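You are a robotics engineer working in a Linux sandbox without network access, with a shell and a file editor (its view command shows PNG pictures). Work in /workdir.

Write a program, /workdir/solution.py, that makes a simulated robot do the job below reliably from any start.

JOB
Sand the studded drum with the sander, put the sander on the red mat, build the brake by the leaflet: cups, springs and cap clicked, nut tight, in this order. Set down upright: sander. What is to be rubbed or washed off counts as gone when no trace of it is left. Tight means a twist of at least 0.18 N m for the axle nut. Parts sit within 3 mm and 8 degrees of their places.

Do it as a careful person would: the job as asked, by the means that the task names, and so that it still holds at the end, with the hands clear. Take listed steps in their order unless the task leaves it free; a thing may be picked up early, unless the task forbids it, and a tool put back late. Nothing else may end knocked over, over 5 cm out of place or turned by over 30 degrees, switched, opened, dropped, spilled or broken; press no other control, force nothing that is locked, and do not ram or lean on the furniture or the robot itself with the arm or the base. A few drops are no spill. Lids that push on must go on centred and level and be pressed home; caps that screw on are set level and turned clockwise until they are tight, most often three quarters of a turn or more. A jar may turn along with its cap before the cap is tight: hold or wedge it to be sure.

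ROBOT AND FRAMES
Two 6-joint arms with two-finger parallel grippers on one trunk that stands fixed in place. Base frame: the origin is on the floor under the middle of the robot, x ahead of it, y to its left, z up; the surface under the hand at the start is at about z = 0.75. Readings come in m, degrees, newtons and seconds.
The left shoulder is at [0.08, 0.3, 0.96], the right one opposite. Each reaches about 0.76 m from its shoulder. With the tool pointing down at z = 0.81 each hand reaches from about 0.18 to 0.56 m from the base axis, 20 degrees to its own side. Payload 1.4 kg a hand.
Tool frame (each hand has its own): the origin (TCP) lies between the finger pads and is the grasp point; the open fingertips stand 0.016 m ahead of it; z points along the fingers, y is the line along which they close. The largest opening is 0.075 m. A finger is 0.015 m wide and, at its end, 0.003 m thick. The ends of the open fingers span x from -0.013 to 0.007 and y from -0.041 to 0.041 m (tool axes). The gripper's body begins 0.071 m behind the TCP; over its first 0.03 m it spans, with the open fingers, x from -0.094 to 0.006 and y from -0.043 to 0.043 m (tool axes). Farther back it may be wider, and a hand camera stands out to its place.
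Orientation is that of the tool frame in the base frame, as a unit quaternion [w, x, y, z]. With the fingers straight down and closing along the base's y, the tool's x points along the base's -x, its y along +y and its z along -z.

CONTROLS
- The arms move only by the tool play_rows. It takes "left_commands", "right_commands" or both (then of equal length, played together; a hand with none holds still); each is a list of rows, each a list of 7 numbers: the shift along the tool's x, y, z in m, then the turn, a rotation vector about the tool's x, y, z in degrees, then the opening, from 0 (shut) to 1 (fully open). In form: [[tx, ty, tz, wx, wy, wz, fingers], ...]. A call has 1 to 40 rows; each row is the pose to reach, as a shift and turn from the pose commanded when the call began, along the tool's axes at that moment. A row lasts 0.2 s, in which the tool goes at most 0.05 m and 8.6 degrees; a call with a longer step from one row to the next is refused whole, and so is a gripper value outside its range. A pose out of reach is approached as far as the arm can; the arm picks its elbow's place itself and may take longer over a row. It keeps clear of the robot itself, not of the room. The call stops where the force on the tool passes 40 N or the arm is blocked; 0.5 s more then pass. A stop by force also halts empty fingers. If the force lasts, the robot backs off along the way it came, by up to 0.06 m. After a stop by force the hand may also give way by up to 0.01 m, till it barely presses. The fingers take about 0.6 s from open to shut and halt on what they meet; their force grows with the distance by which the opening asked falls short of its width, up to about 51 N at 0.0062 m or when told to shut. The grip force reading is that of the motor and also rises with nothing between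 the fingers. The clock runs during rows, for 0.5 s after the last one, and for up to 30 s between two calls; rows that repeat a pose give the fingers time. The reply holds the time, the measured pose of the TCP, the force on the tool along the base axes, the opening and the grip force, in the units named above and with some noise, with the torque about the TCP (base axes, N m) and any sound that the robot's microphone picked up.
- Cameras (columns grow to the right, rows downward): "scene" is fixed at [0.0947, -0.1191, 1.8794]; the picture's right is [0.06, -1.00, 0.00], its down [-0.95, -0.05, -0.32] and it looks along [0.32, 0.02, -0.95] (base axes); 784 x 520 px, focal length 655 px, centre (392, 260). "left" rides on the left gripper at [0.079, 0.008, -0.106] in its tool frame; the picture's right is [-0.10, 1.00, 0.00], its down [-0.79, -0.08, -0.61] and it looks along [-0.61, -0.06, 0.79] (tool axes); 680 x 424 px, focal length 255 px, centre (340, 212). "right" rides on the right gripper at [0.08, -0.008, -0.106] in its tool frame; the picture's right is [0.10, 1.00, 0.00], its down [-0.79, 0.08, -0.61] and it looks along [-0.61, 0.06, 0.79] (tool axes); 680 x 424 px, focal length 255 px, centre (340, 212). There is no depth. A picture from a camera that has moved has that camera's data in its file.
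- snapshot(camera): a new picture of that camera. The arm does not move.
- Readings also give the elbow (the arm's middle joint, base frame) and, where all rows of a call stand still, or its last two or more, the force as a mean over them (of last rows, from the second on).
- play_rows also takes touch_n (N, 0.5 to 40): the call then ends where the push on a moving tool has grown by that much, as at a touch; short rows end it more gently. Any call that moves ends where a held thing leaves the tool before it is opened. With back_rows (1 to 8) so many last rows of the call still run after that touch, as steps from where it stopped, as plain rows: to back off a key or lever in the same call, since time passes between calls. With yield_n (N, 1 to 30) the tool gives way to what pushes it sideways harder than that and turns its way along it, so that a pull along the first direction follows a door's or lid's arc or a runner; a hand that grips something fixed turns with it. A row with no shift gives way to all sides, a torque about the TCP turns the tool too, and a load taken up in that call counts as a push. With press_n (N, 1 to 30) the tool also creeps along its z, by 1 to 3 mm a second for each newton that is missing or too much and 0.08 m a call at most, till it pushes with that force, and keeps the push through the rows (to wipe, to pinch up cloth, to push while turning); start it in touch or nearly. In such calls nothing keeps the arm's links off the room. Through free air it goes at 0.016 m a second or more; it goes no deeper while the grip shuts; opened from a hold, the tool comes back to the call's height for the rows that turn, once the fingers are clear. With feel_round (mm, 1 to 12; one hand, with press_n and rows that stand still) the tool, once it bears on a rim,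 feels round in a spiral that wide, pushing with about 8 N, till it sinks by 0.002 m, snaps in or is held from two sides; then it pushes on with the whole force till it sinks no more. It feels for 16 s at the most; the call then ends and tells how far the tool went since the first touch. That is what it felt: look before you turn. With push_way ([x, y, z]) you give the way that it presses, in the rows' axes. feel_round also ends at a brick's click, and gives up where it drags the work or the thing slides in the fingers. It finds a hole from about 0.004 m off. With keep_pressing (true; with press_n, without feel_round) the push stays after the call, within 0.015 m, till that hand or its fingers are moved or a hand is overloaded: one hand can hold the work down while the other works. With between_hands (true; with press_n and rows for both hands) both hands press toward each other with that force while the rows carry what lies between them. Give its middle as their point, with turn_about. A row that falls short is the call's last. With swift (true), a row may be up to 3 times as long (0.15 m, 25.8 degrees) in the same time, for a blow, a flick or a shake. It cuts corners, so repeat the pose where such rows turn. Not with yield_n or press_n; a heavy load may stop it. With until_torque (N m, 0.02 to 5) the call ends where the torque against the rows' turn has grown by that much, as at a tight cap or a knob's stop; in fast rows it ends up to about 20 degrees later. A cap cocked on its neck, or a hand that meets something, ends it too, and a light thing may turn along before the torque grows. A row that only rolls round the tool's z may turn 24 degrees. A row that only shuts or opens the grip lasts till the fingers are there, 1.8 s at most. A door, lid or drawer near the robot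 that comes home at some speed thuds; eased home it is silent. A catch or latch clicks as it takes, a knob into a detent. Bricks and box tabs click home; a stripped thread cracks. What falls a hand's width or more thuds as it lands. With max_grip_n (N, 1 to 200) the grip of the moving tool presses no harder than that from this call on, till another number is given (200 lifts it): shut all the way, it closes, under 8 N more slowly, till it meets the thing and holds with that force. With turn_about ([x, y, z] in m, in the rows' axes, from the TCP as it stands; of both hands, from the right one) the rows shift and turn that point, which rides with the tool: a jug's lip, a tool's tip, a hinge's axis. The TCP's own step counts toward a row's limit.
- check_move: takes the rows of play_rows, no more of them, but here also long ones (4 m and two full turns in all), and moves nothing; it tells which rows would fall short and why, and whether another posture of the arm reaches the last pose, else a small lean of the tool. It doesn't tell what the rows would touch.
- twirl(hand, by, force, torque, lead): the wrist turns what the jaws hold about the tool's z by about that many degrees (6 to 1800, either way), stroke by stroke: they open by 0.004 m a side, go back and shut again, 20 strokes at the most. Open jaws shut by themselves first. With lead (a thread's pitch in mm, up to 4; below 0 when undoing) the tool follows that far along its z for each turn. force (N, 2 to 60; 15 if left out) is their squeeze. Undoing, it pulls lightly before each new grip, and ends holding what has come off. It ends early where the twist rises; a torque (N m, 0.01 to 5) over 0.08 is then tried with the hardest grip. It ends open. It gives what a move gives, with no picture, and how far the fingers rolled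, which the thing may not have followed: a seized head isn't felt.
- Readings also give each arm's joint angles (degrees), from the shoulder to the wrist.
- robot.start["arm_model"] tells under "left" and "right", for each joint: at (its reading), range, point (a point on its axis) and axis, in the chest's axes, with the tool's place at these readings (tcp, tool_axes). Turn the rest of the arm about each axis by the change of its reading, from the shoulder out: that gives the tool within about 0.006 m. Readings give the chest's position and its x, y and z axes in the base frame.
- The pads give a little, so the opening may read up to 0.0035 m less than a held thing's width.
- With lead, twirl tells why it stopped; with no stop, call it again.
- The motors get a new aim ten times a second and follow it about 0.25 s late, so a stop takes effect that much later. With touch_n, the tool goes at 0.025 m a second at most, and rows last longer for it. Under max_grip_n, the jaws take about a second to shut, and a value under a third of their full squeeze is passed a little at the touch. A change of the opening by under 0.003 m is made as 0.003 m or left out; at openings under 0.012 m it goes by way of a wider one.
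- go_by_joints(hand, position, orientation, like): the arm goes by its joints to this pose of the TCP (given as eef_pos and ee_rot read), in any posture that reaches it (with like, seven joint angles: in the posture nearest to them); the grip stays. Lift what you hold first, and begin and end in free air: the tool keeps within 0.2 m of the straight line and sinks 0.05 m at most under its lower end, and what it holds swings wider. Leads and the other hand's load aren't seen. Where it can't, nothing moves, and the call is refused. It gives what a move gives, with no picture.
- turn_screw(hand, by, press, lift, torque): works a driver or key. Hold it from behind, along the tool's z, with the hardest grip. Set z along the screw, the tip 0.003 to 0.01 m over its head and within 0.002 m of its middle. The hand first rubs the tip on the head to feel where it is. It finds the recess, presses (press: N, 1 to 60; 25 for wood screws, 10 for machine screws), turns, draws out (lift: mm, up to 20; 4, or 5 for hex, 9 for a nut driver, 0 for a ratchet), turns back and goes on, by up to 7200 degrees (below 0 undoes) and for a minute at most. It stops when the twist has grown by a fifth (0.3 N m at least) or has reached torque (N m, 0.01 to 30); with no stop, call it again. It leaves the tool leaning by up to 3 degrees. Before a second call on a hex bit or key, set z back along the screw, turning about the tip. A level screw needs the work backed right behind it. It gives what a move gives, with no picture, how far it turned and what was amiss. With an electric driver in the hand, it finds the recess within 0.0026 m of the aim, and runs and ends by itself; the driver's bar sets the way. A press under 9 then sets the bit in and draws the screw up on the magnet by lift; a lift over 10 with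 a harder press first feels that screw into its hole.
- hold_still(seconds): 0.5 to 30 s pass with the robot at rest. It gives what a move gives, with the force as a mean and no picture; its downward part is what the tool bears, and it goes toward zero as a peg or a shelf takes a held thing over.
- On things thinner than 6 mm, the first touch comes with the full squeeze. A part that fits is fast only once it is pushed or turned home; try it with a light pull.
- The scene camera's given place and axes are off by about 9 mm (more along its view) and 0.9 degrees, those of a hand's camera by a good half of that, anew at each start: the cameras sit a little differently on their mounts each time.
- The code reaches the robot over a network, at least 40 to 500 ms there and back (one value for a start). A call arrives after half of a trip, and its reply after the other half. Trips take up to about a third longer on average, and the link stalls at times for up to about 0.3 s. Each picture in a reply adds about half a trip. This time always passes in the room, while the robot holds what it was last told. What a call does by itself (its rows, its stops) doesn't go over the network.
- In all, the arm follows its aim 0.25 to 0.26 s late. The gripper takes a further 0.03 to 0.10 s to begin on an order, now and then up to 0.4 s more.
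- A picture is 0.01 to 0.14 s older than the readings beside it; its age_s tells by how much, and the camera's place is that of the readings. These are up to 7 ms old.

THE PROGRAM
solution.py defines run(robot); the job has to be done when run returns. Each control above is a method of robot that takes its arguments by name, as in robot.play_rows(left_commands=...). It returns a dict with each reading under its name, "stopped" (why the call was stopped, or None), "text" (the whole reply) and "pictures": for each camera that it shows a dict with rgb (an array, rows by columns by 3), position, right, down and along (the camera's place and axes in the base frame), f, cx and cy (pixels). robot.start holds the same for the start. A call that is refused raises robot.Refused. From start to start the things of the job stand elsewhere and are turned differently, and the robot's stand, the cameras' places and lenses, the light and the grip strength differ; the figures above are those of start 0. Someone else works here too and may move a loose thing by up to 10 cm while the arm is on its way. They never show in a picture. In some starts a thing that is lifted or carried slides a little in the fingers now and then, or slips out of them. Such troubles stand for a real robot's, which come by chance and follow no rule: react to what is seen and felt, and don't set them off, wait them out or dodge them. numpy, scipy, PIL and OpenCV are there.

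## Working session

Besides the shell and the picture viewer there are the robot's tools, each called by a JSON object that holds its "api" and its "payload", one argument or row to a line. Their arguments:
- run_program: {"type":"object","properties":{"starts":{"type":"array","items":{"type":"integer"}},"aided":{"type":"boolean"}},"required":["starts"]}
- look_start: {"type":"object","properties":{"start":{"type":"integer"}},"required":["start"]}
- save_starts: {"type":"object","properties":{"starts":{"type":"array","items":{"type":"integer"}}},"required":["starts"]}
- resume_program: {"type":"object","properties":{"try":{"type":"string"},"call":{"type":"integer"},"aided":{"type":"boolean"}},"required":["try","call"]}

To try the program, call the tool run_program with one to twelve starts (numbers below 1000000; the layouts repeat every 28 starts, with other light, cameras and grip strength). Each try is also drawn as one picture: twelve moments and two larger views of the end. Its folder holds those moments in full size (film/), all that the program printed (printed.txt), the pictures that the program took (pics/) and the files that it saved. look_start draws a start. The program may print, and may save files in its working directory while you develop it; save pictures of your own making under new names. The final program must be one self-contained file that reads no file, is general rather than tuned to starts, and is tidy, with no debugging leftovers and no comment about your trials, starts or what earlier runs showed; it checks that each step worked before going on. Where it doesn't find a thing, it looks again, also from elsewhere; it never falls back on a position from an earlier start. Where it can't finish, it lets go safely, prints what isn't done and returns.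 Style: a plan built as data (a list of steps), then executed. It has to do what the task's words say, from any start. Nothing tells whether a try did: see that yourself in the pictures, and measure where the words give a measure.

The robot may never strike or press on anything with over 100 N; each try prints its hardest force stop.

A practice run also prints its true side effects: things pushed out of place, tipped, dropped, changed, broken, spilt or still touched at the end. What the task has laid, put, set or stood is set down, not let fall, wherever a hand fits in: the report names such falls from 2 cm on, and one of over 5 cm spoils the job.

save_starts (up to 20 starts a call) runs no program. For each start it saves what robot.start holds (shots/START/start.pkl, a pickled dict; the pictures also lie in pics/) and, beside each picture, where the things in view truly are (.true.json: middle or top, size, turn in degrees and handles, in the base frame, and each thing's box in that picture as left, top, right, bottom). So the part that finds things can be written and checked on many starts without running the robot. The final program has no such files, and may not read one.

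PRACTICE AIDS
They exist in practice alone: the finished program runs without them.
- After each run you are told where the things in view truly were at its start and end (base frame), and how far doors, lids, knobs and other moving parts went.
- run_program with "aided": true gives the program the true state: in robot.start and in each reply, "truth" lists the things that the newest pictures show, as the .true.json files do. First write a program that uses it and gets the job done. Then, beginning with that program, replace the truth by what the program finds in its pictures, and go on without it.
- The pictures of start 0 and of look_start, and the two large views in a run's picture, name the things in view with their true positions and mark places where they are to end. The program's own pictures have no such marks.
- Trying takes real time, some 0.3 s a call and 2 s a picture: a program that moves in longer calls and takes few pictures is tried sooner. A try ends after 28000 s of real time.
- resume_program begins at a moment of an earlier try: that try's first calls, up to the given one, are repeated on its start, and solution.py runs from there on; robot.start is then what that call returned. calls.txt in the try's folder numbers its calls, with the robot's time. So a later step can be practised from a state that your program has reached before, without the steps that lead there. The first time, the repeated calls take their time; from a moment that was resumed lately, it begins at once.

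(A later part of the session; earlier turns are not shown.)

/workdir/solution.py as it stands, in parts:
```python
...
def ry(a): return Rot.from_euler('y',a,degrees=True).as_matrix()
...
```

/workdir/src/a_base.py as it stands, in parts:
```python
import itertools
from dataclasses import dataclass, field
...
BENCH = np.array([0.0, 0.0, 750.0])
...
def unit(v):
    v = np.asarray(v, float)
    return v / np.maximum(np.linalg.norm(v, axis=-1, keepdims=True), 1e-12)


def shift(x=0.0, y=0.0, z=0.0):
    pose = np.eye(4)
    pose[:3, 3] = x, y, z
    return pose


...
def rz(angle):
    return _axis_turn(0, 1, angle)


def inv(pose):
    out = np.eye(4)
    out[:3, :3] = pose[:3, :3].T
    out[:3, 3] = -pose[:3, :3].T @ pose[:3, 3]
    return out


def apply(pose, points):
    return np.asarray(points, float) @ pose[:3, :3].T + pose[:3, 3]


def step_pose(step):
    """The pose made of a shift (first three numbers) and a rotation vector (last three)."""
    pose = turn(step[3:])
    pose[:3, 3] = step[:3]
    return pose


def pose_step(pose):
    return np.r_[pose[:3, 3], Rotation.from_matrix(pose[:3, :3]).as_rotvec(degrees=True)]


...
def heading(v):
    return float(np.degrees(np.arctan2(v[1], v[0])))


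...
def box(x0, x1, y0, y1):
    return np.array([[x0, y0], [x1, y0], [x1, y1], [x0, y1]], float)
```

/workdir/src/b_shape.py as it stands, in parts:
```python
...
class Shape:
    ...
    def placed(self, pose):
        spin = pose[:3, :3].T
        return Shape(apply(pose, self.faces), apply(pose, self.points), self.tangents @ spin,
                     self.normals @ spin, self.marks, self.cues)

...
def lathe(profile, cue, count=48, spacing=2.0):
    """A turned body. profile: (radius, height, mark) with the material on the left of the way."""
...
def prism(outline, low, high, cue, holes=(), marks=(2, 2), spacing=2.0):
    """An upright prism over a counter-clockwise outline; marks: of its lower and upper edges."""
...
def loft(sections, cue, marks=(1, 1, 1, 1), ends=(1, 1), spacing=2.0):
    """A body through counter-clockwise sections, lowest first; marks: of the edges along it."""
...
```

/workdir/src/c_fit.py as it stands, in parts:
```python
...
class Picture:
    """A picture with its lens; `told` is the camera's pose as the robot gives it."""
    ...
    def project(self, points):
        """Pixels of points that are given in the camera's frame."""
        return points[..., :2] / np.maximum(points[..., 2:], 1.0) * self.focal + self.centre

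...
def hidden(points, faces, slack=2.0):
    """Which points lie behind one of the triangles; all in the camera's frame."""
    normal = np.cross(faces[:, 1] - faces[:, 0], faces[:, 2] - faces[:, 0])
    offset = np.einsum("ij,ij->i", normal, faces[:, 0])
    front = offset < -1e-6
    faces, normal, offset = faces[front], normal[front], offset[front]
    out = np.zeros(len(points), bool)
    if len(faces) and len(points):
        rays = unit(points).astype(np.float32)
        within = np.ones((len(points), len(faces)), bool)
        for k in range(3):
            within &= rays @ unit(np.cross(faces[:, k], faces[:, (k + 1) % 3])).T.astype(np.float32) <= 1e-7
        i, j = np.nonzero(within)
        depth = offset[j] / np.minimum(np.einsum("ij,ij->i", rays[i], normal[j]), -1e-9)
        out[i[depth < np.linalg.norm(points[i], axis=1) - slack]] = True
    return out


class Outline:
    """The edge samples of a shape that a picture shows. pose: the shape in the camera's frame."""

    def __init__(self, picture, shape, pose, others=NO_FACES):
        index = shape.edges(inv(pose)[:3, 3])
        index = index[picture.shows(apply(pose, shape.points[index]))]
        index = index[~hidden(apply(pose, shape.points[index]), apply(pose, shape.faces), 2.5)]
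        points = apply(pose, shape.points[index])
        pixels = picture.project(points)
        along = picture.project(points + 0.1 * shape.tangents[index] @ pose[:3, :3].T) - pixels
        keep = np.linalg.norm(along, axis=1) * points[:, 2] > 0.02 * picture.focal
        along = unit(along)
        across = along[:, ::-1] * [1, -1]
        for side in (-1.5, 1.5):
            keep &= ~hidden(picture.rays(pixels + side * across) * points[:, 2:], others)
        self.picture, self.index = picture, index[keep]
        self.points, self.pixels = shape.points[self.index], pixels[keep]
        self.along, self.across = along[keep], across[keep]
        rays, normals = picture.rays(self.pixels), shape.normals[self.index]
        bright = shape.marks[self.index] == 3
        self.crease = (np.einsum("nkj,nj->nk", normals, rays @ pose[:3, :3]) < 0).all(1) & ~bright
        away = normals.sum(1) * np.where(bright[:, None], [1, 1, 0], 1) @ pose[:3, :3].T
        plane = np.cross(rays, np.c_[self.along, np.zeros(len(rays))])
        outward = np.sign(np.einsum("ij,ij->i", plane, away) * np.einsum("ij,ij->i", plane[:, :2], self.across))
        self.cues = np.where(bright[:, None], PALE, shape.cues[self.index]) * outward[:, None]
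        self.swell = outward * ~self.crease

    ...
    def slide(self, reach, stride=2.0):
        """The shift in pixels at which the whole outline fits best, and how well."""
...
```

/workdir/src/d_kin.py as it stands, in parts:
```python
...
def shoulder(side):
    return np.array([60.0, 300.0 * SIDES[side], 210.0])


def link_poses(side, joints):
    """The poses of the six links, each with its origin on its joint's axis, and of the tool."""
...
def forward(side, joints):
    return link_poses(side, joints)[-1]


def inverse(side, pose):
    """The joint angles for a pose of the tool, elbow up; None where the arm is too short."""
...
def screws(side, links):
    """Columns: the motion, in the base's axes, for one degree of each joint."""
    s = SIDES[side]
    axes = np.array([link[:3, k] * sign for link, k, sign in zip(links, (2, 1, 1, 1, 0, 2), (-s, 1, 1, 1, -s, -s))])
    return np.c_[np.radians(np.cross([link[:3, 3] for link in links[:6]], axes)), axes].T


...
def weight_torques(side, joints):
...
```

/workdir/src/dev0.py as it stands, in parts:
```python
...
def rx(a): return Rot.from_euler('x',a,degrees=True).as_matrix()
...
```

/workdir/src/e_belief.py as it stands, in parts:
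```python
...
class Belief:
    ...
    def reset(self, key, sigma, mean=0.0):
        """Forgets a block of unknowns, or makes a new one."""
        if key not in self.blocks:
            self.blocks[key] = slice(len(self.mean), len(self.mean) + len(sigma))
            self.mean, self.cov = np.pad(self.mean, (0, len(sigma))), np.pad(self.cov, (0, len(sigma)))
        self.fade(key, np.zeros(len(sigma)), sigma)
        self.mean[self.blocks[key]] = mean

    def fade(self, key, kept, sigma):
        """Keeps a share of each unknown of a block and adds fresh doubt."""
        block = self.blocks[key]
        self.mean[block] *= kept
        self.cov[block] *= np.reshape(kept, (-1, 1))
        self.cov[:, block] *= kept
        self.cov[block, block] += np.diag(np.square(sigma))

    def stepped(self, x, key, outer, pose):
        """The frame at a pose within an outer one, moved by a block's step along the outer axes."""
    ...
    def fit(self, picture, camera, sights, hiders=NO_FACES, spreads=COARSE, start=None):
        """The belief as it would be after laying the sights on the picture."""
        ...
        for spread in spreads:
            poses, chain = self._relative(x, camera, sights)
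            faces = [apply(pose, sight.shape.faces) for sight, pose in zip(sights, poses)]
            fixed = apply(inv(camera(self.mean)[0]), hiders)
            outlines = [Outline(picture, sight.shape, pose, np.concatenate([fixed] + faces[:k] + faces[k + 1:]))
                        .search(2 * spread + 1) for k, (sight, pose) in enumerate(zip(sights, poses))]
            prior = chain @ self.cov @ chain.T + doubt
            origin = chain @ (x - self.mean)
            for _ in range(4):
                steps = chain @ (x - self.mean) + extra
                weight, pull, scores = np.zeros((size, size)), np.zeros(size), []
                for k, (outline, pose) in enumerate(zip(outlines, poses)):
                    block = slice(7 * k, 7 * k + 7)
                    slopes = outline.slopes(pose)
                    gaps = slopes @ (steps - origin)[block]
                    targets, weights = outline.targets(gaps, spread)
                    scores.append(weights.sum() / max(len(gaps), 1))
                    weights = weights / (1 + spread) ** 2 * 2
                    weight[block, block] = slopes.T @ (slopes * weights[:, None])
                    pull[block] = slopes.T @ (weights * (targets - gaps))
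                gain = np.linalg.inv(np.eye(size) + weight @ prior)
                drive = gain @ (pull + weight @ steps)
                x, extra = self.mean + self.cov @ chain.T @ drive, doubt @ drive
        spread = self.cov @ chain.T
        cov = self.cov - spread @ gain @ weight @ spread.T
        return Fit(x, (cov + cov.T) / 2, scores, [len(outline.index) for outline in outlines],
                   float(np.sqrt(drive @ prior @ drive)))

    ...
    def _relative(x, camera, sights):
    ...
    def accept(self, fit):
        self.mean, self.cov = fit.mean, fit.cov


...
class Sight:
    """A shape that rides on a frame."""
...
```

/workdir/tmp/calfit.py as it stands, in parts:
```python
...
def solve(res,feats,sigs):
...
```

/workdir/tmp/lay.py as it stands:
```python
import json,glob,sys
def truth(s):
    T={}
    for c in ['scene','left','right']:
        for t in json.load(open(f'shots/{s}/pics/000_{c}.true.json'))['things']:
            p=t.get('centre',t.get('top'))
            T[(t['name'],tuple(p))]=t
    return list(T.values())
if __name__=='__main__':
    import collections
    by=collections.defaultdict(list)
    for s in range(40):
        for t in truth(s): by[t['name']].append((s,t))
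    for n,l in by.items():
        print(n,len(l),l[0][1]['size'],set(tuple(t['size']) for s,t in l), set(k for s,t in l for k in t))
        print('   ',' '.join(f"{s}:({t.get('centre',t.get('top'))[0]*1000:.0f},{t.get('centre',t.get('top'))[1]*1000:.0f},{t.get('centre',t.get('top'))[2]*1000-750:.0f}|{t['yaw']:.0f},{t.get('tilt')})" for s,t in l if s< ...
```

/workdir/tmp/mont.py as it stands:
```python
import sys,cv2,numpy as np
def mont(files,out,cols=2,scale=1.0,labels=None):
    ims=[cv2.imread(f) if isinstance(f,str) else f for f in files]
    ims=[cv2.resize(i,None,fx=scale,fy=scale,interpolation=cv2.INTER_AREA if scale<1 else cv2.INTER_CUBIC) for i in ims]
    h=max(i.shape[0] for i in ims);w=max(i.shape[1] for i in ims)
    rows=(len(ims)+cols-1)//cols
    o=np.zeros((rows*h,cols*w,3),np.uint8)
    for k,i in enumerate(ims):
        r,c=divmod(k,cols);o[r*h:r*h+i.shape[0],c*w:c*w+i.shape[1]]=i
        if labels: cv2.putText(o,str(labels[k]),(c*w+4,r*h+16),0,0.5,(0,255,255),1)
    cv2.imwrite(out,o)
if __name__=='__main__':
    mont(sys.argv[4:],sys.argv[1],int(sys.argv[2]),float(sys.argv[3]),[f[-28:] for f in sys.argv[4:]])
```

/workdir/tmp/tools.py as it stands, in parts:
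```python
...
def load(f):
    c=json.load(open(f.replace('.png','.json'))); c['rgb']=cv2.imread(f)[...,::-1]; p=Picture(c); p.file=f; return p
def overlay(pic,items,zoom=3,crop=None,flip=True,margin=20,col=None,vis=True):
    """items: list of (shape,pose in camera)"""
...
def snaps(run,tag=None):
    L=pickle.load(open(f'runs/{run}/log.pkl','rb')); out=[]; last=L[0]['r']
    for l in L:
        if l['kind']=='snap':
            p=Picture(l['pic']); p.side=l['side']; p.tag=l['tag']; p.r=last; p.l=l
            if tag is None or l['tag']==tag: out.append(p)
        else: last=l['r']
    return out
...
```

```bash
cd /workdir; export OMP_NUM_THREADS=1; python - <<'E'
s=open('src/c_fit.py').read()
s=s.replace('''    normal = np.cross(faces[:, 1] - faces[:, 0], faces[:, 2] - faces[:, 0])
    offset = np.einsum("ij,ij->i", normal, faces[:, 0])
    front = offset < -1e-6
    faces, normal, offset = faces[front], normal[front], offset[front]
    out = np.zeros(len(points), bool)
    if len(faces) and len(points):
        rays = unit(points).astype(np.float32)
        within = np.ones((len(points), len(faces)), bool)
        for k in range(3):
            within &= rays @ unit(np.cross(faces[:, k], faces[:, (k + 1) % 3])).T.astype(np.float32) <= 1e-7
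        i, j = np.nonzero(within)
        depth = offset[j] / np.minimum(np.einsum("ij,ij->i", rays[i], normal[j]), -1e-9)
        out[i[depth < np.linalg.norm(points[i], axis=1) - slack]] = True
    return out
''','''    out = np.zeros(len(points), bool)
    if not len(points):
        return out
    spots = points[:, :2] / np.maximum(points[:, 2:], 1)
    corners = (faces[..., :2] / np.maximum(faces[..., 2:], 1)).transpose(1, 0, 2)
    faces = faces[((np.minimum.reduce(corners) < spots.max(0)) & (np.maximum.reduce(corners) > spots.min(0))).all(1)]
    normal = np.cross(faces[:, 1] - faces[:, 0], faces[:, 2] - faces[:, 0])
    offset = np.einsum("ij,ij->i", normal, faces[:, 0])
    front = offset < -1e-6
    faces, normal, offset = faces[front], normal[front], offset[front]
    rays = unit(points).astype(np.float32)
    walls = unit(np.cross(faces, np.roll(faces, -1, 1))).astype(np.float32)
    i, j = np.nonzero((rays @ walls[:, 0].T <= 1e-7) & (rays @ walls[:, 1].T <= 1e-7) & (rays @ walls[:, 2].T <= 1e-7))
    depth = offset[j] / np.minimum(np.einsum("ij,ij->i", rays[i], normal[j]), -1e-9)
    out[i[depth < np.linalg.norm(points[i], axis=1) - slack]] = True
    return out
''')
s=s.replace('''        for side in (-1.5, 1.5):
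            keep &= ~hidden(picture.rays(pixels + side * across) * points[:, 2:], others)
''','''        beside = picture.rays(pixels + np.multiply.outer([-1.5, 1.5], across)) * points[:, 2:]
        keep &= ~hidden(beside.reshape(-1, 3), others).reshape(2, -1).any(0)
''')
open('src/c_fit.py','w').write(s)
s=open('src/e_belief.py').read()
s=s.replace('''            for _ in range(4):
                steps''','''            all_slopes = [outline.slopes(pose) for outline, pose in zip(outlines, poses)]
            for _ in range(4):
                steps''').replace('''(outline, pose) in enumerate(zip(outlines, poses)):
                    block = slice(7 * k, 7 * k + 7)
                    slopes = outline.slopes(pose)
''','''(outline, slopes) in enumerate(zip(outlines, all_slopes)):
                    block = slice(7 * k, 7 * k + 7)
''').replace('''        spread = self.cov @ chain.T
        cov = self.cov - spread @ gain @ weight @ spread.T''','''        linked = self.cov @ chain.T
        cov = self.cov - linked @ gain @ weight @ linked.T''')
s+='''class Thing:
    """A thing of some kind; it stands on the bench or rides on a holder (a hand or another thing)."""

    def __init__(self, belief, kind, pose, sigma):
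        self.belief, self.kind = belief, kind
        self.put(pose, sigma)

    def put(self, pose, sigma, holder=None):
        """Starts afresh from a pose within the holder, with doubts along and about the holder's axes."""
        self.base, self.holder = pose, holder
        self.belief.reset(self, sigma)

    def frame(self, x):
        outer = self.holder.frame(x) if self.holder else (np.eye(4), np.zeros((6, len(x))))
        return self.belief.stepped(x, self, outer, self.base)

    @property
    def pose(self):
        return self.frame(self.belief.mean)[0]

    @property
    def sight(self):
        return Sight(self.kind.shape, self.frame)


'''
open('src/e_belief.py','w').write(s)
E
cat > src/g_hand.py <<'E'
# ---------------------------------------------------------------------------------------------
# A hand: where it truly is, and how its soft, sticky joints are brought to a pose.
# ---------------------------------------------------------------------------------------------

FULL_OPENING = 75.0
JOINT_RANGE = np.array([[-140, -80, 24, -84, 8, -114], [165, 112, 170, 84, 172, 114]])
USUAL_TORQUES = np.array([0, 9, 5, 0.7, 0, 0])
PLAY = 0.18
ERROR_SIGMA = np.array([[1.5, 1.0, 1.5, 2.5, 1.5, 3.5],       # of the joints' zeros
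                        [0.0, 0.05, 0.1, 0.4, 0.4, 0.4],      # of their bend under 1 N m
                        [0.07, 0.04, 0.02, 0.02, 0.06, 0.06]])  # of their backlash
ERROR_MEAN = np.array([[0.0] * 6, [0.0, 0.03, 0.05, 0.2, 0.2, 0.1], [0.15, 0.03, 0.0, 0.0, 0.05, 0.04]])
WOBBLE = np.array([0.05, 0.04, 0.05, 0.12, 0.12, 0.12])

# z; x of the edge on the camera's side and of the far edge; y of the inner and the outer face
FINGER_SECTIONS = [(-49, 6.3, -67.1, 3.1, 23.4), (-39, 6.3, -56.2, 2.6, 19.3), (-27, 6.3, -44.4, 2.0, 14.3),
                   (-15, 6.3, -33.5, 1.5, 9.0), (-3, 6.2, -23.1, 0.95, 6.0), (7, 6.2, -14.6, 0.5, 4.5),
                   (14, 6.2, -8.6, 0.2, 3.2), (16, 5.5, -6.2, 0.3, 2.9), (17, 4.2, -4.1, 0.6, 2.3)]
FINGERS = {s: loft([[(x, s * y, z) for x, y in [(far, inner), (near, inner), (near, outer), (far, outer)][::s]]
                    for z, near, far, inner, outer in FINGER_SECTIONS], BLACK, ends=(0, 1)) for s in (1, -1)}
PALM = (prism(box(-95, 8, -66, 66), -84, -49, BLACK) + prism(box(-85, -10, -34, 34), -250, -84, BLACK)).faces


def read_pose(reply, side):
    pose = shift(*np.array(reply[f"{side}_eef_pos"]) * 1000 - BENCH)
    pose[:3, :3] = Rotation.from_quat(np.roll(reply[f"{side}_ee_rot"], -1)).as_matrix()
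    return pose


class Gripper:
    """Where a hand, its fingers and its camera truly are, given the readings."""

    def __init__(self, belief, side, start):
        self.belief, self.side = belief, side
        self.mount = inv(read_pose(start, side)) @ Picture(start["pictures"][side]).told
        self.joints = np.delete(start[f"{side}_joint angles"], 2)
        self.slack = np.zeros(6)
        belief.reset((side, "errors"), ERROR_SIGMA.ravel(), ERROR_MEAN.ravel())
        belief.reset((side, "wobble"), WOBBLE)
        belief.reset((side, "mount"), [4.5, 3.5, 4.5, 0.3, 0.3, 0.3])
        belief.reset((side, "jaws"), [0.2])
        self.opening = FULL_OPENING
        self.read(start)

    def read(self, reply, way=()):
        """Takes in a reply; way: joint angles that the arm has passed since the last one."""
        joints = inverse(self.side, read_pose(reply, self.side))
        told = np.delete(reply[f"{self.side}_joint angles"], 2)
        if joints is None or np.abs(joints - told).max() > 0.5:
            joints = told
        steps = np.diff([self.joints, *way, joints], axis=0)
        for step in steps:
            self.slack = np.clip(self.slack + step / PLAY, -1, 1)
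        kept = np.exp(-np.abs(steps).sum(0) / 12)
        self.belief.fade((self.side, "wobble"), kept, WOBBLE * np.sqrt(1 - kept ** 2))
        opening = reply[f"{self.side}_opening"] * 1000
        if opening != self.opening:
            self.belief.reset((self.side, "jaws"), [0.1 if opening > FULL_OPENING - 0.5 else 0.4 if opening else 3.0])
        self.joints, self.opening = joints, opening
        self.force = np.array(reply[f"{self.side}_ft_force"])
        self.torque = np.array(reply[f"{self.side}_wrist_torque"])
        self.terms = self.error_terms(joints, self.slack)

    def error_terms(self, joints, slack):
        torques = weight_torques(self.side, joints) - USUAL_TORQUES
        return np.hstack([np.eye(6), np.diag(torques), -np.diag(slack)])

    def error(self, x):
        blocks = self.belief.blocks
        return self.terms @ x[blocks[self.side, "errors"]] + x[blocks[self.side, "wobble"]]

    def frame(self, x):
        links = link_poses(self.side, self.joints + self.error(x))
        motion, turns = np.zeros((6, len(x))), screws(self.side, links)
        motion[:, self.belief.blocks[self.side, "errors"]] = turns @ self.terms
        motion[:, self.belief.blocks[self.side, "wobble"]] = turns
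        return links[-1], motion

    def camera(self, x):
        return self.belief.stepped(x, (self.side, "mount"), self.frame(x), self.mount)

    def finger(self, sign, x):
        (pose, motion), block = self.frame(x), self.belief.blocks[self.side, "jaws"]
        motion[:3, block] = sign * pose[:3, 1:2] / 2
        return pose @ shift(y=sign * (self.opening + x[block][0]) / 2), motion

    @property
    def pose(self):
        return self.frame(self.belief.mean)[0]

    @property
    def eye(self):
        return self.camera(self.belief.mean)[0]

    @property
    def sights(self):
        return [Sight(shape, functools.partial(self.finger, sign)) for sign, shape in FINGERS.items()]


E
sed -i 's/^import itertools/import functools\nimport itertools/' src/a_base.py
cat > tmp/models.py <<'E'
from ba import *
from types import SimpleNamespace as NS
def plate(p,a=None):
    g=p.get
    s=lathe([(0,g('zb'),0),(g('ro'),g('zb'),1),(g('ro'),g('zr'),1),(g('ri'),g('zr'),3),(g('ri'),g('zf'),0),(g('rd'),g('zf'),0),(g('rd'),g('zd'),0),(0,g('zd'),0)],OLIVE,96,3)
    z=g('zd')
    s=s+lathe([(0,z,0),(g('rc'),z,1),(g('rc'),g('zc'),1),(g('rs'),g('zc'),0),(g('rs'),g('zs')-1,1),(g('rs')-1,g('zs'),1),(g('rt'),g('zs'),0),(g('rt'),g('zt')-1.5,1),(g('rt')-1.5,g('zt'),1),(0,g('zt'),0)],GREY)
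    for y in (1,-1):
        s=s+lathe([(0,z,0),(g('ra'),z,1),(g('ra'),g('za')-2,1),(g('ra')-2,g('za'),1),(0,g('za'),0)],GREY,24,1).placed(shift(g('xa'),y*g('ya')))
        s=s+lathe([(0,z,0),(g('rp'),z,1),(g('rp'),g('zp')-1,1),(g('rp')-1,g('zp'),1),(0,g('zp'),0)],GREY,24,1).placed(shift(g('xp'),y*g('yp')))
    return s
pp=pickle.load(open('tmp/plate.pkl','rb')); pp=pp if isinstance(pp,dict) else pp[0]
PAR={'plate':{k:v*.977+(1 if k[0]=='z' else 0) for k,v in {**pp,'zd':42}.items()}}
def calibrate(s,shape,verbose=False,zs=3):
    d=pickle.load(open(f'shots/{s}/start.pkl','rb')); B=Belief(); H={side:Gripper(B,side,d) for side in SIDES}
    L=pickle.load(open(f'runs/007_start{s}/log.pkl','rb')); PL=L[0]['PL']*1000
    P=Thing(B,NS(shape=shape),shift(PL[0],PL[1],0)@rz(1),[20,20,zs,.01,.01,3]); out=[]
    cal=pickle.load(open('tmp/cal.pkl','rb'))[s]; k=0
    P.base[:2,3]=np.median([(r['told']@r['P'])[:2,3] for r in cal],0)
    for l in L[1:]:
        h=H[l['side']]
        if l['kind']!='snap': h.read(l['r']); continue
        p=Picture(l['pic']); palm=apply(h.pose,PALM)
        first=not any(o[1]==h.side for o in out)
        if first:
            f=B.fit(p,h.camera,h.sights,palm,(8,5,3,2,1.3,.9,.7)); B.accept(f)
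        start=None
        if sum(o[1]==h.side for o in out)<3:
            o=Outline(p,shape,inv(h.eye)@P.pose); dd,sc=o.slide(30)
            pose,chain=B._relative(B.mean,h.camera,[P.sight]); J=o.slopes(pose[0])@chain
            start=B.mean+B.cov@J.T@np.linalg.solve(J@B.cov@J.T+np.eye(len(J))*100,o.across@dd)
        f=B.fit(p,h.camera,[P.sight]+h.sights,palm,start=start)
        if verbose: print(h.side,np.array(f.scores),f.counts,round(f.surprise,1))
        if f.scores[0]>.5 and f.surprise<12: B.accept(f); out.append((p,h.side,inv(h.eye)@P.pose,f.surprise,h.joints.copy(),h.slack.copy()))
    return B,H,P,out
if __name__=='__main__':
    for s in (0,3,11,20):
        t=time.time(); B,H,P,out=calibrate(s,plate(PAR['plate']),False); print(s,len(out),time.time()-t,pose_step(P.pose),np.array([o[3] for o in out]).round(0))
        for side in SIDES: print('  ',*B.mean[B.blocks[side,'errors']].reshape(3,6),B.mean[B.blocks[side,'mount']])
E
python tmp/models.py
```

```text
0 60 5.075096130371094 [546.75  27.34  -0.84   0.     0.01   1.21] [2. 3. 2. 2. 1. 2. 1. 1. 2. 2. 2. 2. 2. 2. 2. 1. 2. 1. 2. 2. 1. 4. 2. 2. 1. 2. 4. 3. 2. 2. 2. 1. 3. 2. 2. 1. 2. 1. 2. 1. 1. 2. 1. 2. 3. 2. 3. 3. 2. 3. 2. 2. 2. 3. 2. 2. 2. 2. 2. 2.]
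   [-0.26  0.5   0.16  0.88  2.31  1.96] [ 0.   -0.01  0.08  0.19  0.17  0.14] [ 0.16  0.01  0.   -0.    0.04  0.08] [ 1.24  2.76 -1.91  0.3  -0.52 -0.45]
   [ 1.17  0.21  0.2  -2.17  0.06 -6.96] [0.   0.04 0.06 0.4  0.11 0.03] [ 0.13  0.02 -0.    0.    0.06  0.03] [ 9.08  2.62 -2.53  0.21 -0.01 -0.22]
3 60 5.1435065269470215 [493.01 224.71   3.5    0.     0.01   1.05] [1. 2. 2. 1. 1. 2. 2. 1. 1. 1. 2. 1. 2. 1. 1. 1. 2. 2. 2. 1. 1. 1. 2. 2. 2. 1. 2. 1. 2. 2. 2. 2. 2. 2. 3. 3. 2. 3. 2. 1. 2. 3. 2. 2. 1. 1. 1. 2. 2. 2. 2. 1. 2. 2. 3. 1. 1. 2. 2. 4.]
   [-0.98  0.06 -0.32  1.59 -0.42  2.28] [0.   0.02 0.08 0.19 0.49 0.08] [ 0.14  0.01 -0.01 -0.    0.07  0.07] [-7.22 -2.81  1.91 -0.12  0.62 -0.1 ]
   [ 0.92 -0.22  0.08 -0.95  0.31 -3.68] [ 0.    0.05 -0.02  0.31  0.78 -0.01] [0.1  0.05 0.01 0.03 0.06 0.05] [-8.05  2.51  1.89  0.24 -0.16  0.31]
11 60 5.097723007202148 [510.88  27.97   0.02  -0.     0.01   0.94] [1. 2. 3. 2. 2. 3. 1. 1. 2. 1. 2. 2. 2. 2. 3. 1. 2. 2. 2. 1. 2. 1. 4. 2. 1. 2. 2. 2. 2. 2. 2. 2. 2. 2. 2. 2. 2. 1. 2. 1. 3. 2. 2. 1. 2. 2. 2. 1. 1. 2. 2. 1. 2. 1. 1. 1. 1. 3. 2. 2.]
   [-1.2  -0.14  0.45 -2.37  0.2   1.75] [0.   0.06 0.06 0.4  0.47 0.08] [ 0.1   0.    0.   -0.    0.07  0.07] [ 1.4   0.94 -2.32 -0.2   0.06  0.23]
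   [ 1.12  0.09 -0.1  -4.13  1.32  1.12] [ 0.    0.03 -0.06  0.22  0.23  0.06] [ 0.13  0.03 -0.01 -0.    0.06  0.04] [ 0.84 -0.44 -6.71  0.01 -0.16 -0.07]
20 59 4.987870216369629 [495.39 -67.07   2.66   0.     0.01   1.73] [1. 2. 2. 2. 3. 2. 2. 1. 2. 2. 2. 2. 1. 1. 3. 1. 2. 3. 3. 2. 2. 2. 2. 2. 2. 1. 1. 1. 2. 3. 2. 3. 2. 2. 2. 2. 1. 1. 1. 1. 2. 2. 1. 2. 1. 1. 2. 2. 1. 1. 2. 2. 2. 1. 1. 1. 2. 2. 3.]
   [-1.55  0.15  0.36  2.78  0.69 -1.31] [0.   0.02 0.05 0.25 0.42 0.13] [ 0.17  0.07 -0.01  0.    0.11  0.06] [ 1.16 -8.11  3.51 -0.05 -0.47 -0.14]
   [ 1.86  0.3  -0.67 -0.51  0.96 -0.65] [ 0.   -0.01  0.03  0.25  0.2   0.11] [ 0.13  0.02 -0.01  0.    0.05  0.02] [-6.06  0.42  2.21 -0.07 -0.27  0.07]
```

```bash
cd /workdir; export OMP_NUM_THREADS=1; cat >> tmp/models.py <<'E'
def true_cam(B,h,p):
    h.joints=inverse(h.side,p.told@inv(h.mount)); h.slack=np.zeros(6); h.terms=h.error_terms(h.joints,h.slack); B.reset((h.side,'wobble'),WOBBLE); return h.eye
def rectify(p,P,x0,x1,y0,y1,z,res,grid=10,gamma=.7):
    """P: frame in camera; picture shows +x up, +y left"""
    X,Y=np.meshgrid(np.arange(x1,x0,-res),np.arange(y1,y0,-res),indexing='ij')
    m=p.project(apply(P,np.stack([X,Y,X*0+z],-1))).astype(np.float32)
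    im=cv2.remap(p.rgb[...,::-1].copy(),m[...,0],m[...,1],cv2.INTER_CUBIC); im=(255*(im/255.)**gamma).astype(np.uint8)
    if grid:
      for x in np.arange(np.ceil(x0/grid)*grid,x1,grid):
        for y in np.arange(np.ceil(y0/grid)*grid,y1,grid): cv2.circle(im,(int((y1-y)/res),int((x1-x)/res)),1,(0,255,0),-1)
        cv2.putText(im,f'{x:.0f}',(0,int((x1-x)/res)+4),0,.35,(0,255,255))
      for y in np.arange(np.ceil(y0/grid)*grid,y1,grid): cv2.putText(im,f'{y:.0f}',(int((y1-y)/res)-8,10),0,.35,(0,255,255))
    return im
E
cat > tmp/a.py <<'E'
from models import *
from lay import truth
print({s:set(t['foot_top_z'][0] for t in truth(s) if t['name'] in('sander','axle nut','studded drum')) for s in range(0,40,3)})
B,H,P,out=calibrate(0,plate(PAR['plate']),zs=.3); print(np.array([o[3] for o in out]).mean(),pose_step(P.pose))
ims=[]
for n,T in [('044',shift(465,161)@rz(-76)),('047',shift(465,161)@rz(-76)),('051',shift(464,366)@rz(89)@rx(180)),('053',shift(464,366)@rz(89)@rx(180))]:
    p=load(f'runs/005_start0/pics/{n}_left.png'); E=true_cam(B,H['left'],p)
    ims.append(rectify(p,inv(E)@T@rz(90),-72,72,-45,45,16 if T[2,2]>0 else -16,.2))
mont(ims,'tmp/m1.png',4)
E
python tmp/a.py
```

```text
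{0: {0.75}, 3: {0.75}, 6: {0.75}, 9: {0.75}, 12: {0.75}, 15: {0.75}, 18: {0.75}, 21: {0.75}, 24: {0.75}, 27: {0.75}, 30: {0.75}, 33: {0.75}, 36: {0.75}, 39: {0.75}}
1.9381058857884896 [546.49  27.26  -0.17   0.     0.01   1.19]
```

View /workdir/tmp/m1.png

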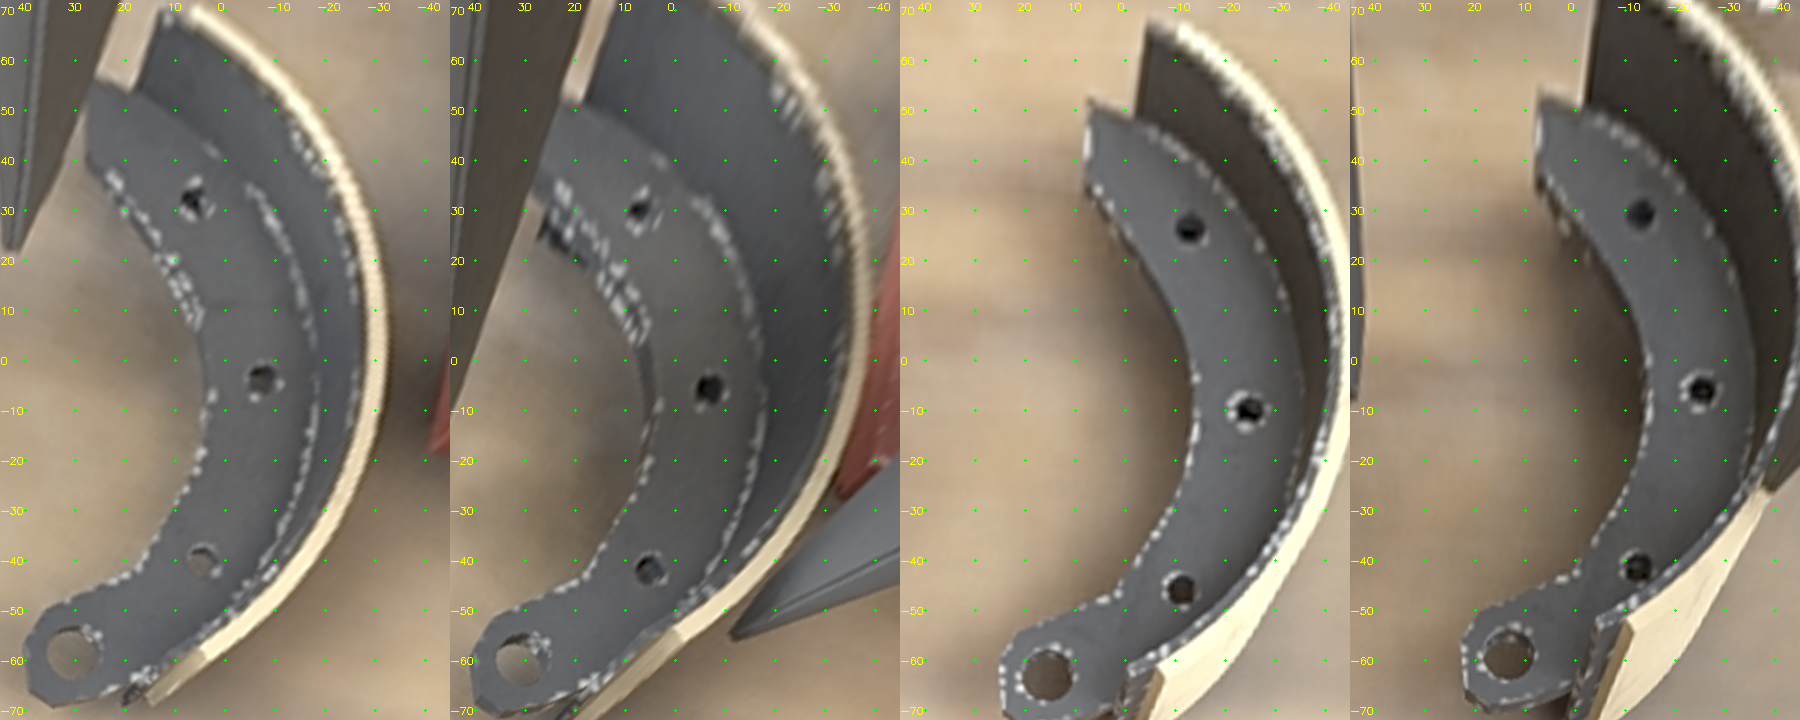

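```bash
cd /workdir; export OMP_NUM_THREADS=1; cat > tmp/a.py <<'E'
from models import *
sh=plate(PAR['plate'])
B,H,P,out=calibrate(0,sh,zs=.3); h=H['left']; print(np.sqrt(np.diag(B.cov))[B.blocks['left','errors']][:6],np.sqrt(np.diag(B.cov))[B.blocks[P]])
for p in [load(f'runs/005_start0/pics/{n}_left.png') for n in ('006','010','015','020','025','029')]+snaps('009_start0')[3:5]:
    true_cam(B,h,p); T=Thing(B,P.kind,P.pose,[8,8,8,2,2,2]); f=B.fit(p,h.camera,[T.sight],apply(h.pose,PALM)); print(f.mean[B.blocks[T]],f.scores)
bear=lathe([(10,0,0),(21,0,1),(21,12,1),(18,12,0),(10,12,0),(10,0,0)],GREY)
for n in ('051','053','072','075'):
    p=load(f'runs/005_start0/pics/{n}_left.png'); true_cam(B,h,p); T=Thing(B,NS(shape=bear),shift(477,453),[8,8,.1,.1,.1,.1]); f=B.fit(p,h.camera,[T.sight],apply(h.pose,PALM),spreads=(8,)+COARSE); print(f.mean[B.blocks[T]],f.scores,f.counts)
h=H['right']
for p in snaps('008_start0','bearing'):
    true_cam(B,h,p); T=Thing(B,NS(shape=bear),shift(388,-208),[8,8,.1,.1,.1,.1]); f=B.fit(p,h.camera,[T.sight],apply(h.pose,PALM),spreads=(8,)+COARSE); print(f.mean[B.blocks[T]],f.scores,f.counts)
E
python tmp/a.py
```

```text
[0.07 0.11 0.16 0.08 0.05 0.1 ] [0.43 0.74 0.27 0.01 0.01 0.08]
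[-0.58 -0.54 -0.19 -0.21 -0.45 -0.27] [np.float64(0.6376490379675935)]
[-1.01 -0.46 -1.46  0.03 -0.03 -0.21] [np.float64(0.655049302316073)]
[-0.29 -0.37 -0.26 -0.11 -0.36 -0.1 ] [np.float64(0.6607154473252725)]
[ 1.36  0.88  0.02 -0.51 -0.31  0.01] [np.float64(0.6954194723642393)]
[-1.33 -1.09 -1.12 -0.11  0.04 -0.04] [np.float64(0.6979593550846267)]
[ 0.51  1.11 -1.16 -0.06  0.02 -0.07] [np.float64(0.6771600560104644)]
[-0.99  0.08 -1.5  -0.13 -0.02 -0.12] [np.float64(0.5791493329189223)]
[-0.29  1.47 -1.16 -0.11 -0.03 -0.01] [np.float64(0.5900573729789029)]
[-5.11 -8.73  0.    0.   -0.   -0.  ] [np.float64(0.23485626068190094)] [60]
[-10.44  -1.69  -0.01  -0.     0.    -0.  ] [np.float64(0.2528937391769041)] [60]
[-8.62  8.85  0.    0.    0.   -0.  ] [np.float64(0.7182458121646801)] [16]
[-8.99  6.55 -0.   -0.   -0.   -0.  ] [np.float64(0.5275200750373067)] [26]
[ 5.15  3.37 -0.01  0.    0.   -0.  ] [np.float64(0.5257212439839134)] [60]
[ 5.41  3.91 -0.01  0.    0.01 -0.  ] [np.float64(0.6365311356226566)] [60]
[ 2.74 -3.52  0.    0.02  0.   -0.  ] [np.float64(0.4076181174820961)] [60]
```

```bash
cd /workdir; export OMP_NUM_THREADS=1; cat > tmp/a.py <<'E'
from models import *
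sh=plate(PAR['plate'])
B,H,P,out=calibrate(0,sh,zs=.3); h=H['left']
bear=lathe([(10,0,0),(21,0,1),(21,12,2),(18,12,2),(13,12,2),(10,12,2),(10,0,0)],GREY)
cap=lathe([(0,0,0),(29.5,0,1),(29.5,5,2),(25,5,0),(25,26,1),(21,30,2),(0,30,0)],GREY)
ims=[]
for n,s,T in [('051',bear,shift(477,453)),('072',cap,shift(601,418)),('075',cap,shift(601,418)),('057',lathe([(0,0,0),(8.5,0,1),(8.5,12,2),(0,12,0)],GOLD),shift(343,332))]:
    p=load(f'runs/005_start0/pics/{n}_left.png'); E=true_cam(B,h,p); ims.append(overlay(p,[(s,inv(E)@T)],2.5))
h=H['right']
for p in snaps('008_start0','bearing'):
    E=true_cam(B,h,p); ims.append(overlay(p,[(bear,inv(E)@shift(388,-208))],2.5))
mont(ims,'tmp/m1.png',4)
E
python tmp/a.py
```

```text
(no output)
```

View /workdir/tmp/m1.png

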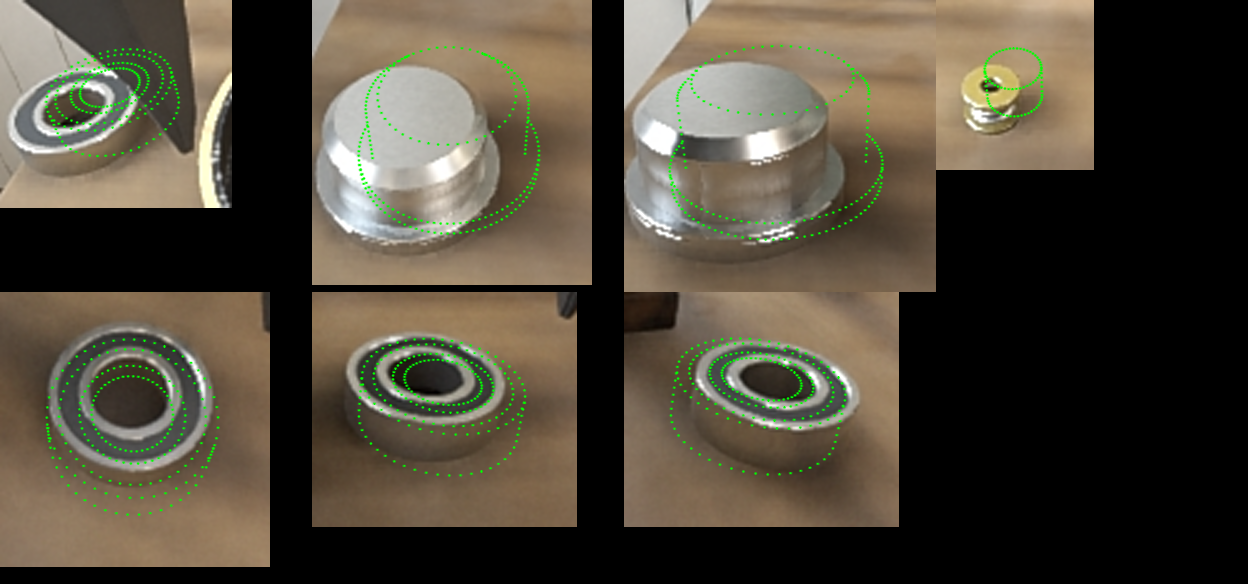

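```bash
cd /workdir; export OMP_NUM_THREADS=1; cat >> src/g_hand.py <<'E'
ROWS_PER_CALL, ROW_SHIFT, ROW_TURN = 40, 42.0, 7.5
FRICTION = np.array([0.35, 0.9, 0.6, 0.45, 0.45, 0.45])   # how far each joint trails its aim


class Failed(Exception):
    """A step did not work."""


def reachable(joints, margin=0.0):
    return joints is not None and (joints > JOINT_RANGE[0] + margin).all() and (joints < JOINT_RANGE[1] - margin).all()


def between(first, second, share):
    """The pose that is a share of the way from one pose to another."""
    return first @ step_pose(share * pose_step(inv(first) @ second))


def row_count(first, second, pace):
    step = pose_step(inv(first) @ second)
    return max(np.linalg.norm(step[:3]) / min(pace, ROW_SHIFT), np.linalg.norm(step[3:]) / ROW_TURN)


class Hand(Gripper):
    def __init__(self, robot, belief, side):
        super().__init__(belief, side, robot.start)
        self.robot, self.aim, self.jaws, self.synced = robot, self.joints.copy(), FULL_OPENING, False
        self.friction = FRICTION.copy()

    def joints_for(self, pose):
        """The readings at which the tool is truly at a pose."""
        joints = inverse(self.side, pose)
        if joints is None:
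            raise Failed(f"the {self.side} arm is too short")
        errors = self.belief.mean[self.belief.blocks[self.side, "errors"]]
        return joints - self.error(self.belief.mean) - (self.error_terms(joints, self.slack) - self.terms) @ errors

    def play(self, aims, jaws=None, **options):
        """Sends joint aims as rows, and tells why the robot stopped, if it did."""
        self.jaws = self.jaws if jaws is None else float(np.clip(jaws, 0, FULL_OPENING))
        rows = []
        for last, aim in zip([self.aim, *aims], aims):
            count = int(row_count(forward(self.side, last), forward(self.side, aim), ROW_SHIFT) / 1.05) + 1
            rows += list(np.linspace(last, aim, count + 1)[1:])
        for first in range(0, len(rows), ROWS_PER_CALL):
            batch = np.clip(rows[first:first + ROWS_PER_CALL], JOINT_RANGE[0] - 4, JOINT_RANGE[1] + 3)
            origin = inv(forward(self.side, self.aim))
            commands = [[*pose_step(origin @ forward(self.side, aim)) / [1e3, 1e3, 1e3, 1, 1, 1], self.jaws / FULL_OPENING]
                        for aim in batch]
            reply = self.robot.play_rows(**{f"{self.side}_commands": np.array(commands).tolist()}, **options)
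            way = list(itertools.accumulate(batch, lambda q, aim: np.clip(q, aim - self.friction, aim + self.friction),
                                            initial=self.joints))
            self.read(reply, way if not reply["stopped"] and np.abs(batch - self.aim).max() > 4 else ())
            self.aim, self.reply = batch[-1], reply
            if reply["stopped"]:
                self.aim, self.synced = self.joints.copy(), False
                return reply["stopped"]
        return None

    def sync(self):
        """In free air: gives the robot an aim outright, as its own is unknown after a stop."""
        if not self.synced:
            pose = forward(self.side, self.aim)
            quaternion = np.roll(Rotation.from_matrix(pose[:3, :3]).as_quat(), 1)
            self.read(self.robot.go_by_joints(hand=self.side, position=((pose[:3, 3] + BENCH) / 1000).tolist(),
                                              orientation=quaternion.tolist(), like=np.insert(self.aim, 2, 0).tolist()))
            self.synced = True

    def lead(self, way):
        """Aims that draw the joints along a way: each runs ahead by its friction."""
        aims, ahead = [], np.clip(self.aim - self.joints, -self.friction, self.friction)
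        for last, joints in zip([self.joints, *way], way):
            ahead = np.clip(ahead + 12 * (joints - last), -self.friction, self.friction)
            aims.append(joints + ahead)
        return aims

    def follow(self, way, jaws=None, **options):
        return self.play(self.lead(way), jaws, **options)

    def line(self, goal, pace=ROW_SHIFT, start=None):
        """The joint readings along a straight line to a pose."""
        start = self.pose if start is None else start
        count = max(1, int(np.ceil(row_count(start, goal, pace))))
        return [self.joints_for(between(start, goal, k / count)) for k in range(1, count + 1)]

    def go(self, goal, pace=ROW_SHIFT, jaws=None, **options):
        return self.follow(self.line(goal, pace), jaws, **options)

    def snapshot(self):
        return Picture(self.robot.snapshot(camera=self.side)["pictures"][self.side])


def tool_pose(position, yaw, pitch, roll=0.0):
    """The fingers point down, then are raised by pitch towards the heading yaw."""
    return shift(*position) @ rz(yaw) @ ry(180 - pitch) @ rz(roll)


E
cat > tmp/harness.py <<'E'
import pickle as _pk, time as _time, traceback as _tb
np.set_printoptions(precision=2,suppress=True,linewidth=200)
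class Rec:
    """logs all calls"""
    def __init__(s,robot):
        s._r=robot; s.start=robot.start; s.Refused=robot.Refused; s.f=open('calls.pkl','wb'); s.n=0; s.truth=robot.start.get('truth'); s.note('start',{},robot.start)
    def note(s,name,kw,r=None):
        if isinstance(r,dict) and r.get('pictures'):
            r=dict(r); r['pictures']={k:{**{a:b for a,b in v.items() if a!='rgb'},'png':cv2.imencode('.png',v['rgb'])[1]} for k,v in r['pictures'].items()}
        _pk.dump((name,kw,r),s.f); s.f.flush()
    def __getattr__(s,name):
        fn=getattr(s._r,name)
        def call(**kw):
            s.n+=1
            try: r=fn(**kw)
            except s.Refused as e: s.note(name,kw,str(e)); raise
            s.note(name,kw,r)
            if r.get('truth') and r.get('pictures'): s.truth=r['truth']
            return r
        return call
E
cat > tmp/run4.py <<'E'
def run(robot):
    robot=Rec(robot); B=Belief(); H={s:Hand(robot,B,s) for s in SIDES}
    rng=np.random.default_rng(1)
    tr={t['name']:np.array(t.get('centre',t.get('top')))*1000-BENCH for t in robot.start['truth']}
    for h in H.values(): h.go(shift(z=90)@h.pose); h.sync()
    h=H['right']; m=tr['red mat']; az=heading(m-shoulder('right'))
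    for pitch,yaw in [(0,0),(35,0),(25,40)]:
        h.go(tool_pose(m+[0,0,60],az+yaw,pitch),jaws=0); h.go(tool_pose(m+[0,0,22],az+yaw,pitch),pace=15)
        q0=h.joints.copy(); p=forward('right',q0)
        for d in [5,10,15,20,30,40,50,60,40,20,10,0]:
            q=inverse('right',shift(z=-d)@p); st=h.play([q,q,q]); robot.note('press',dict(aim=h.aim,joints=h.joints,force=h.force,torque=h.torque,d=d,pitch=pitch))
            print(pitch,d,st,h.pose[:3,3]-m,h.force,h.torque,q-h.joints)
            if st: break
        h.go(tool_pose(m+[0,0,60],az+yaw,pitch)); h.sync()
    h.go(tool_pose([330,-300,220],0,20))
    h=H['left']
    for k in range(14):
        while True:
            goal=tool_pose([rng.uniform(400,650),rng.uniform(150,350),rng.uniform(190,200)],rng.uniform(-30,30),rng.uniform(15,50))
            if reachable(inverse('left',goal),5) and reachable(inverse('left',shift(z=-70)@goal),5): break
        for g,pace in [(goal,42),(shift(z=-50)@goal,20),(shift(*rng.normal(size=2)*2,-50)@goal,20),(shift(*rng.normal(size=2)*2,-50)@goal,20),(shift(z=-65)@goal,5)]:
            q0=h.joints.copy(); h.go(g,pace); robot.note('go',dict(q0=q0,want=h.joints_for(g),aim=h.aim,joints=h.joints,err=h.pose[:3,3]-g[:3,3]))
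E
cat > tmp/build.sh <<'E'
#!/bin/bash
cd /workdir; cat src/[a-z]_*.py tmp/harness.py "$@" > solution.py
E
chmod +x tmp/build.sh; tmp/build.sh tmp/run4.py; cat >> tmp/tools.py <<'E'
def calls(run):
    out=[]
    with open(glob.glob(f'/workdir/runs/{run}*/calls.pkl')[0] if '_' not in run else f'/workdir/runs/{run}/calls.pkl','rb') as f:
        while True:
            try: c=pickle.load(f)
            except Exception: break
            out.append(c)
    return out
def unpack(v): return {**v,'rgb':cv2.imdecode(v['png'],1)}
E
```

```text
(no output)
```

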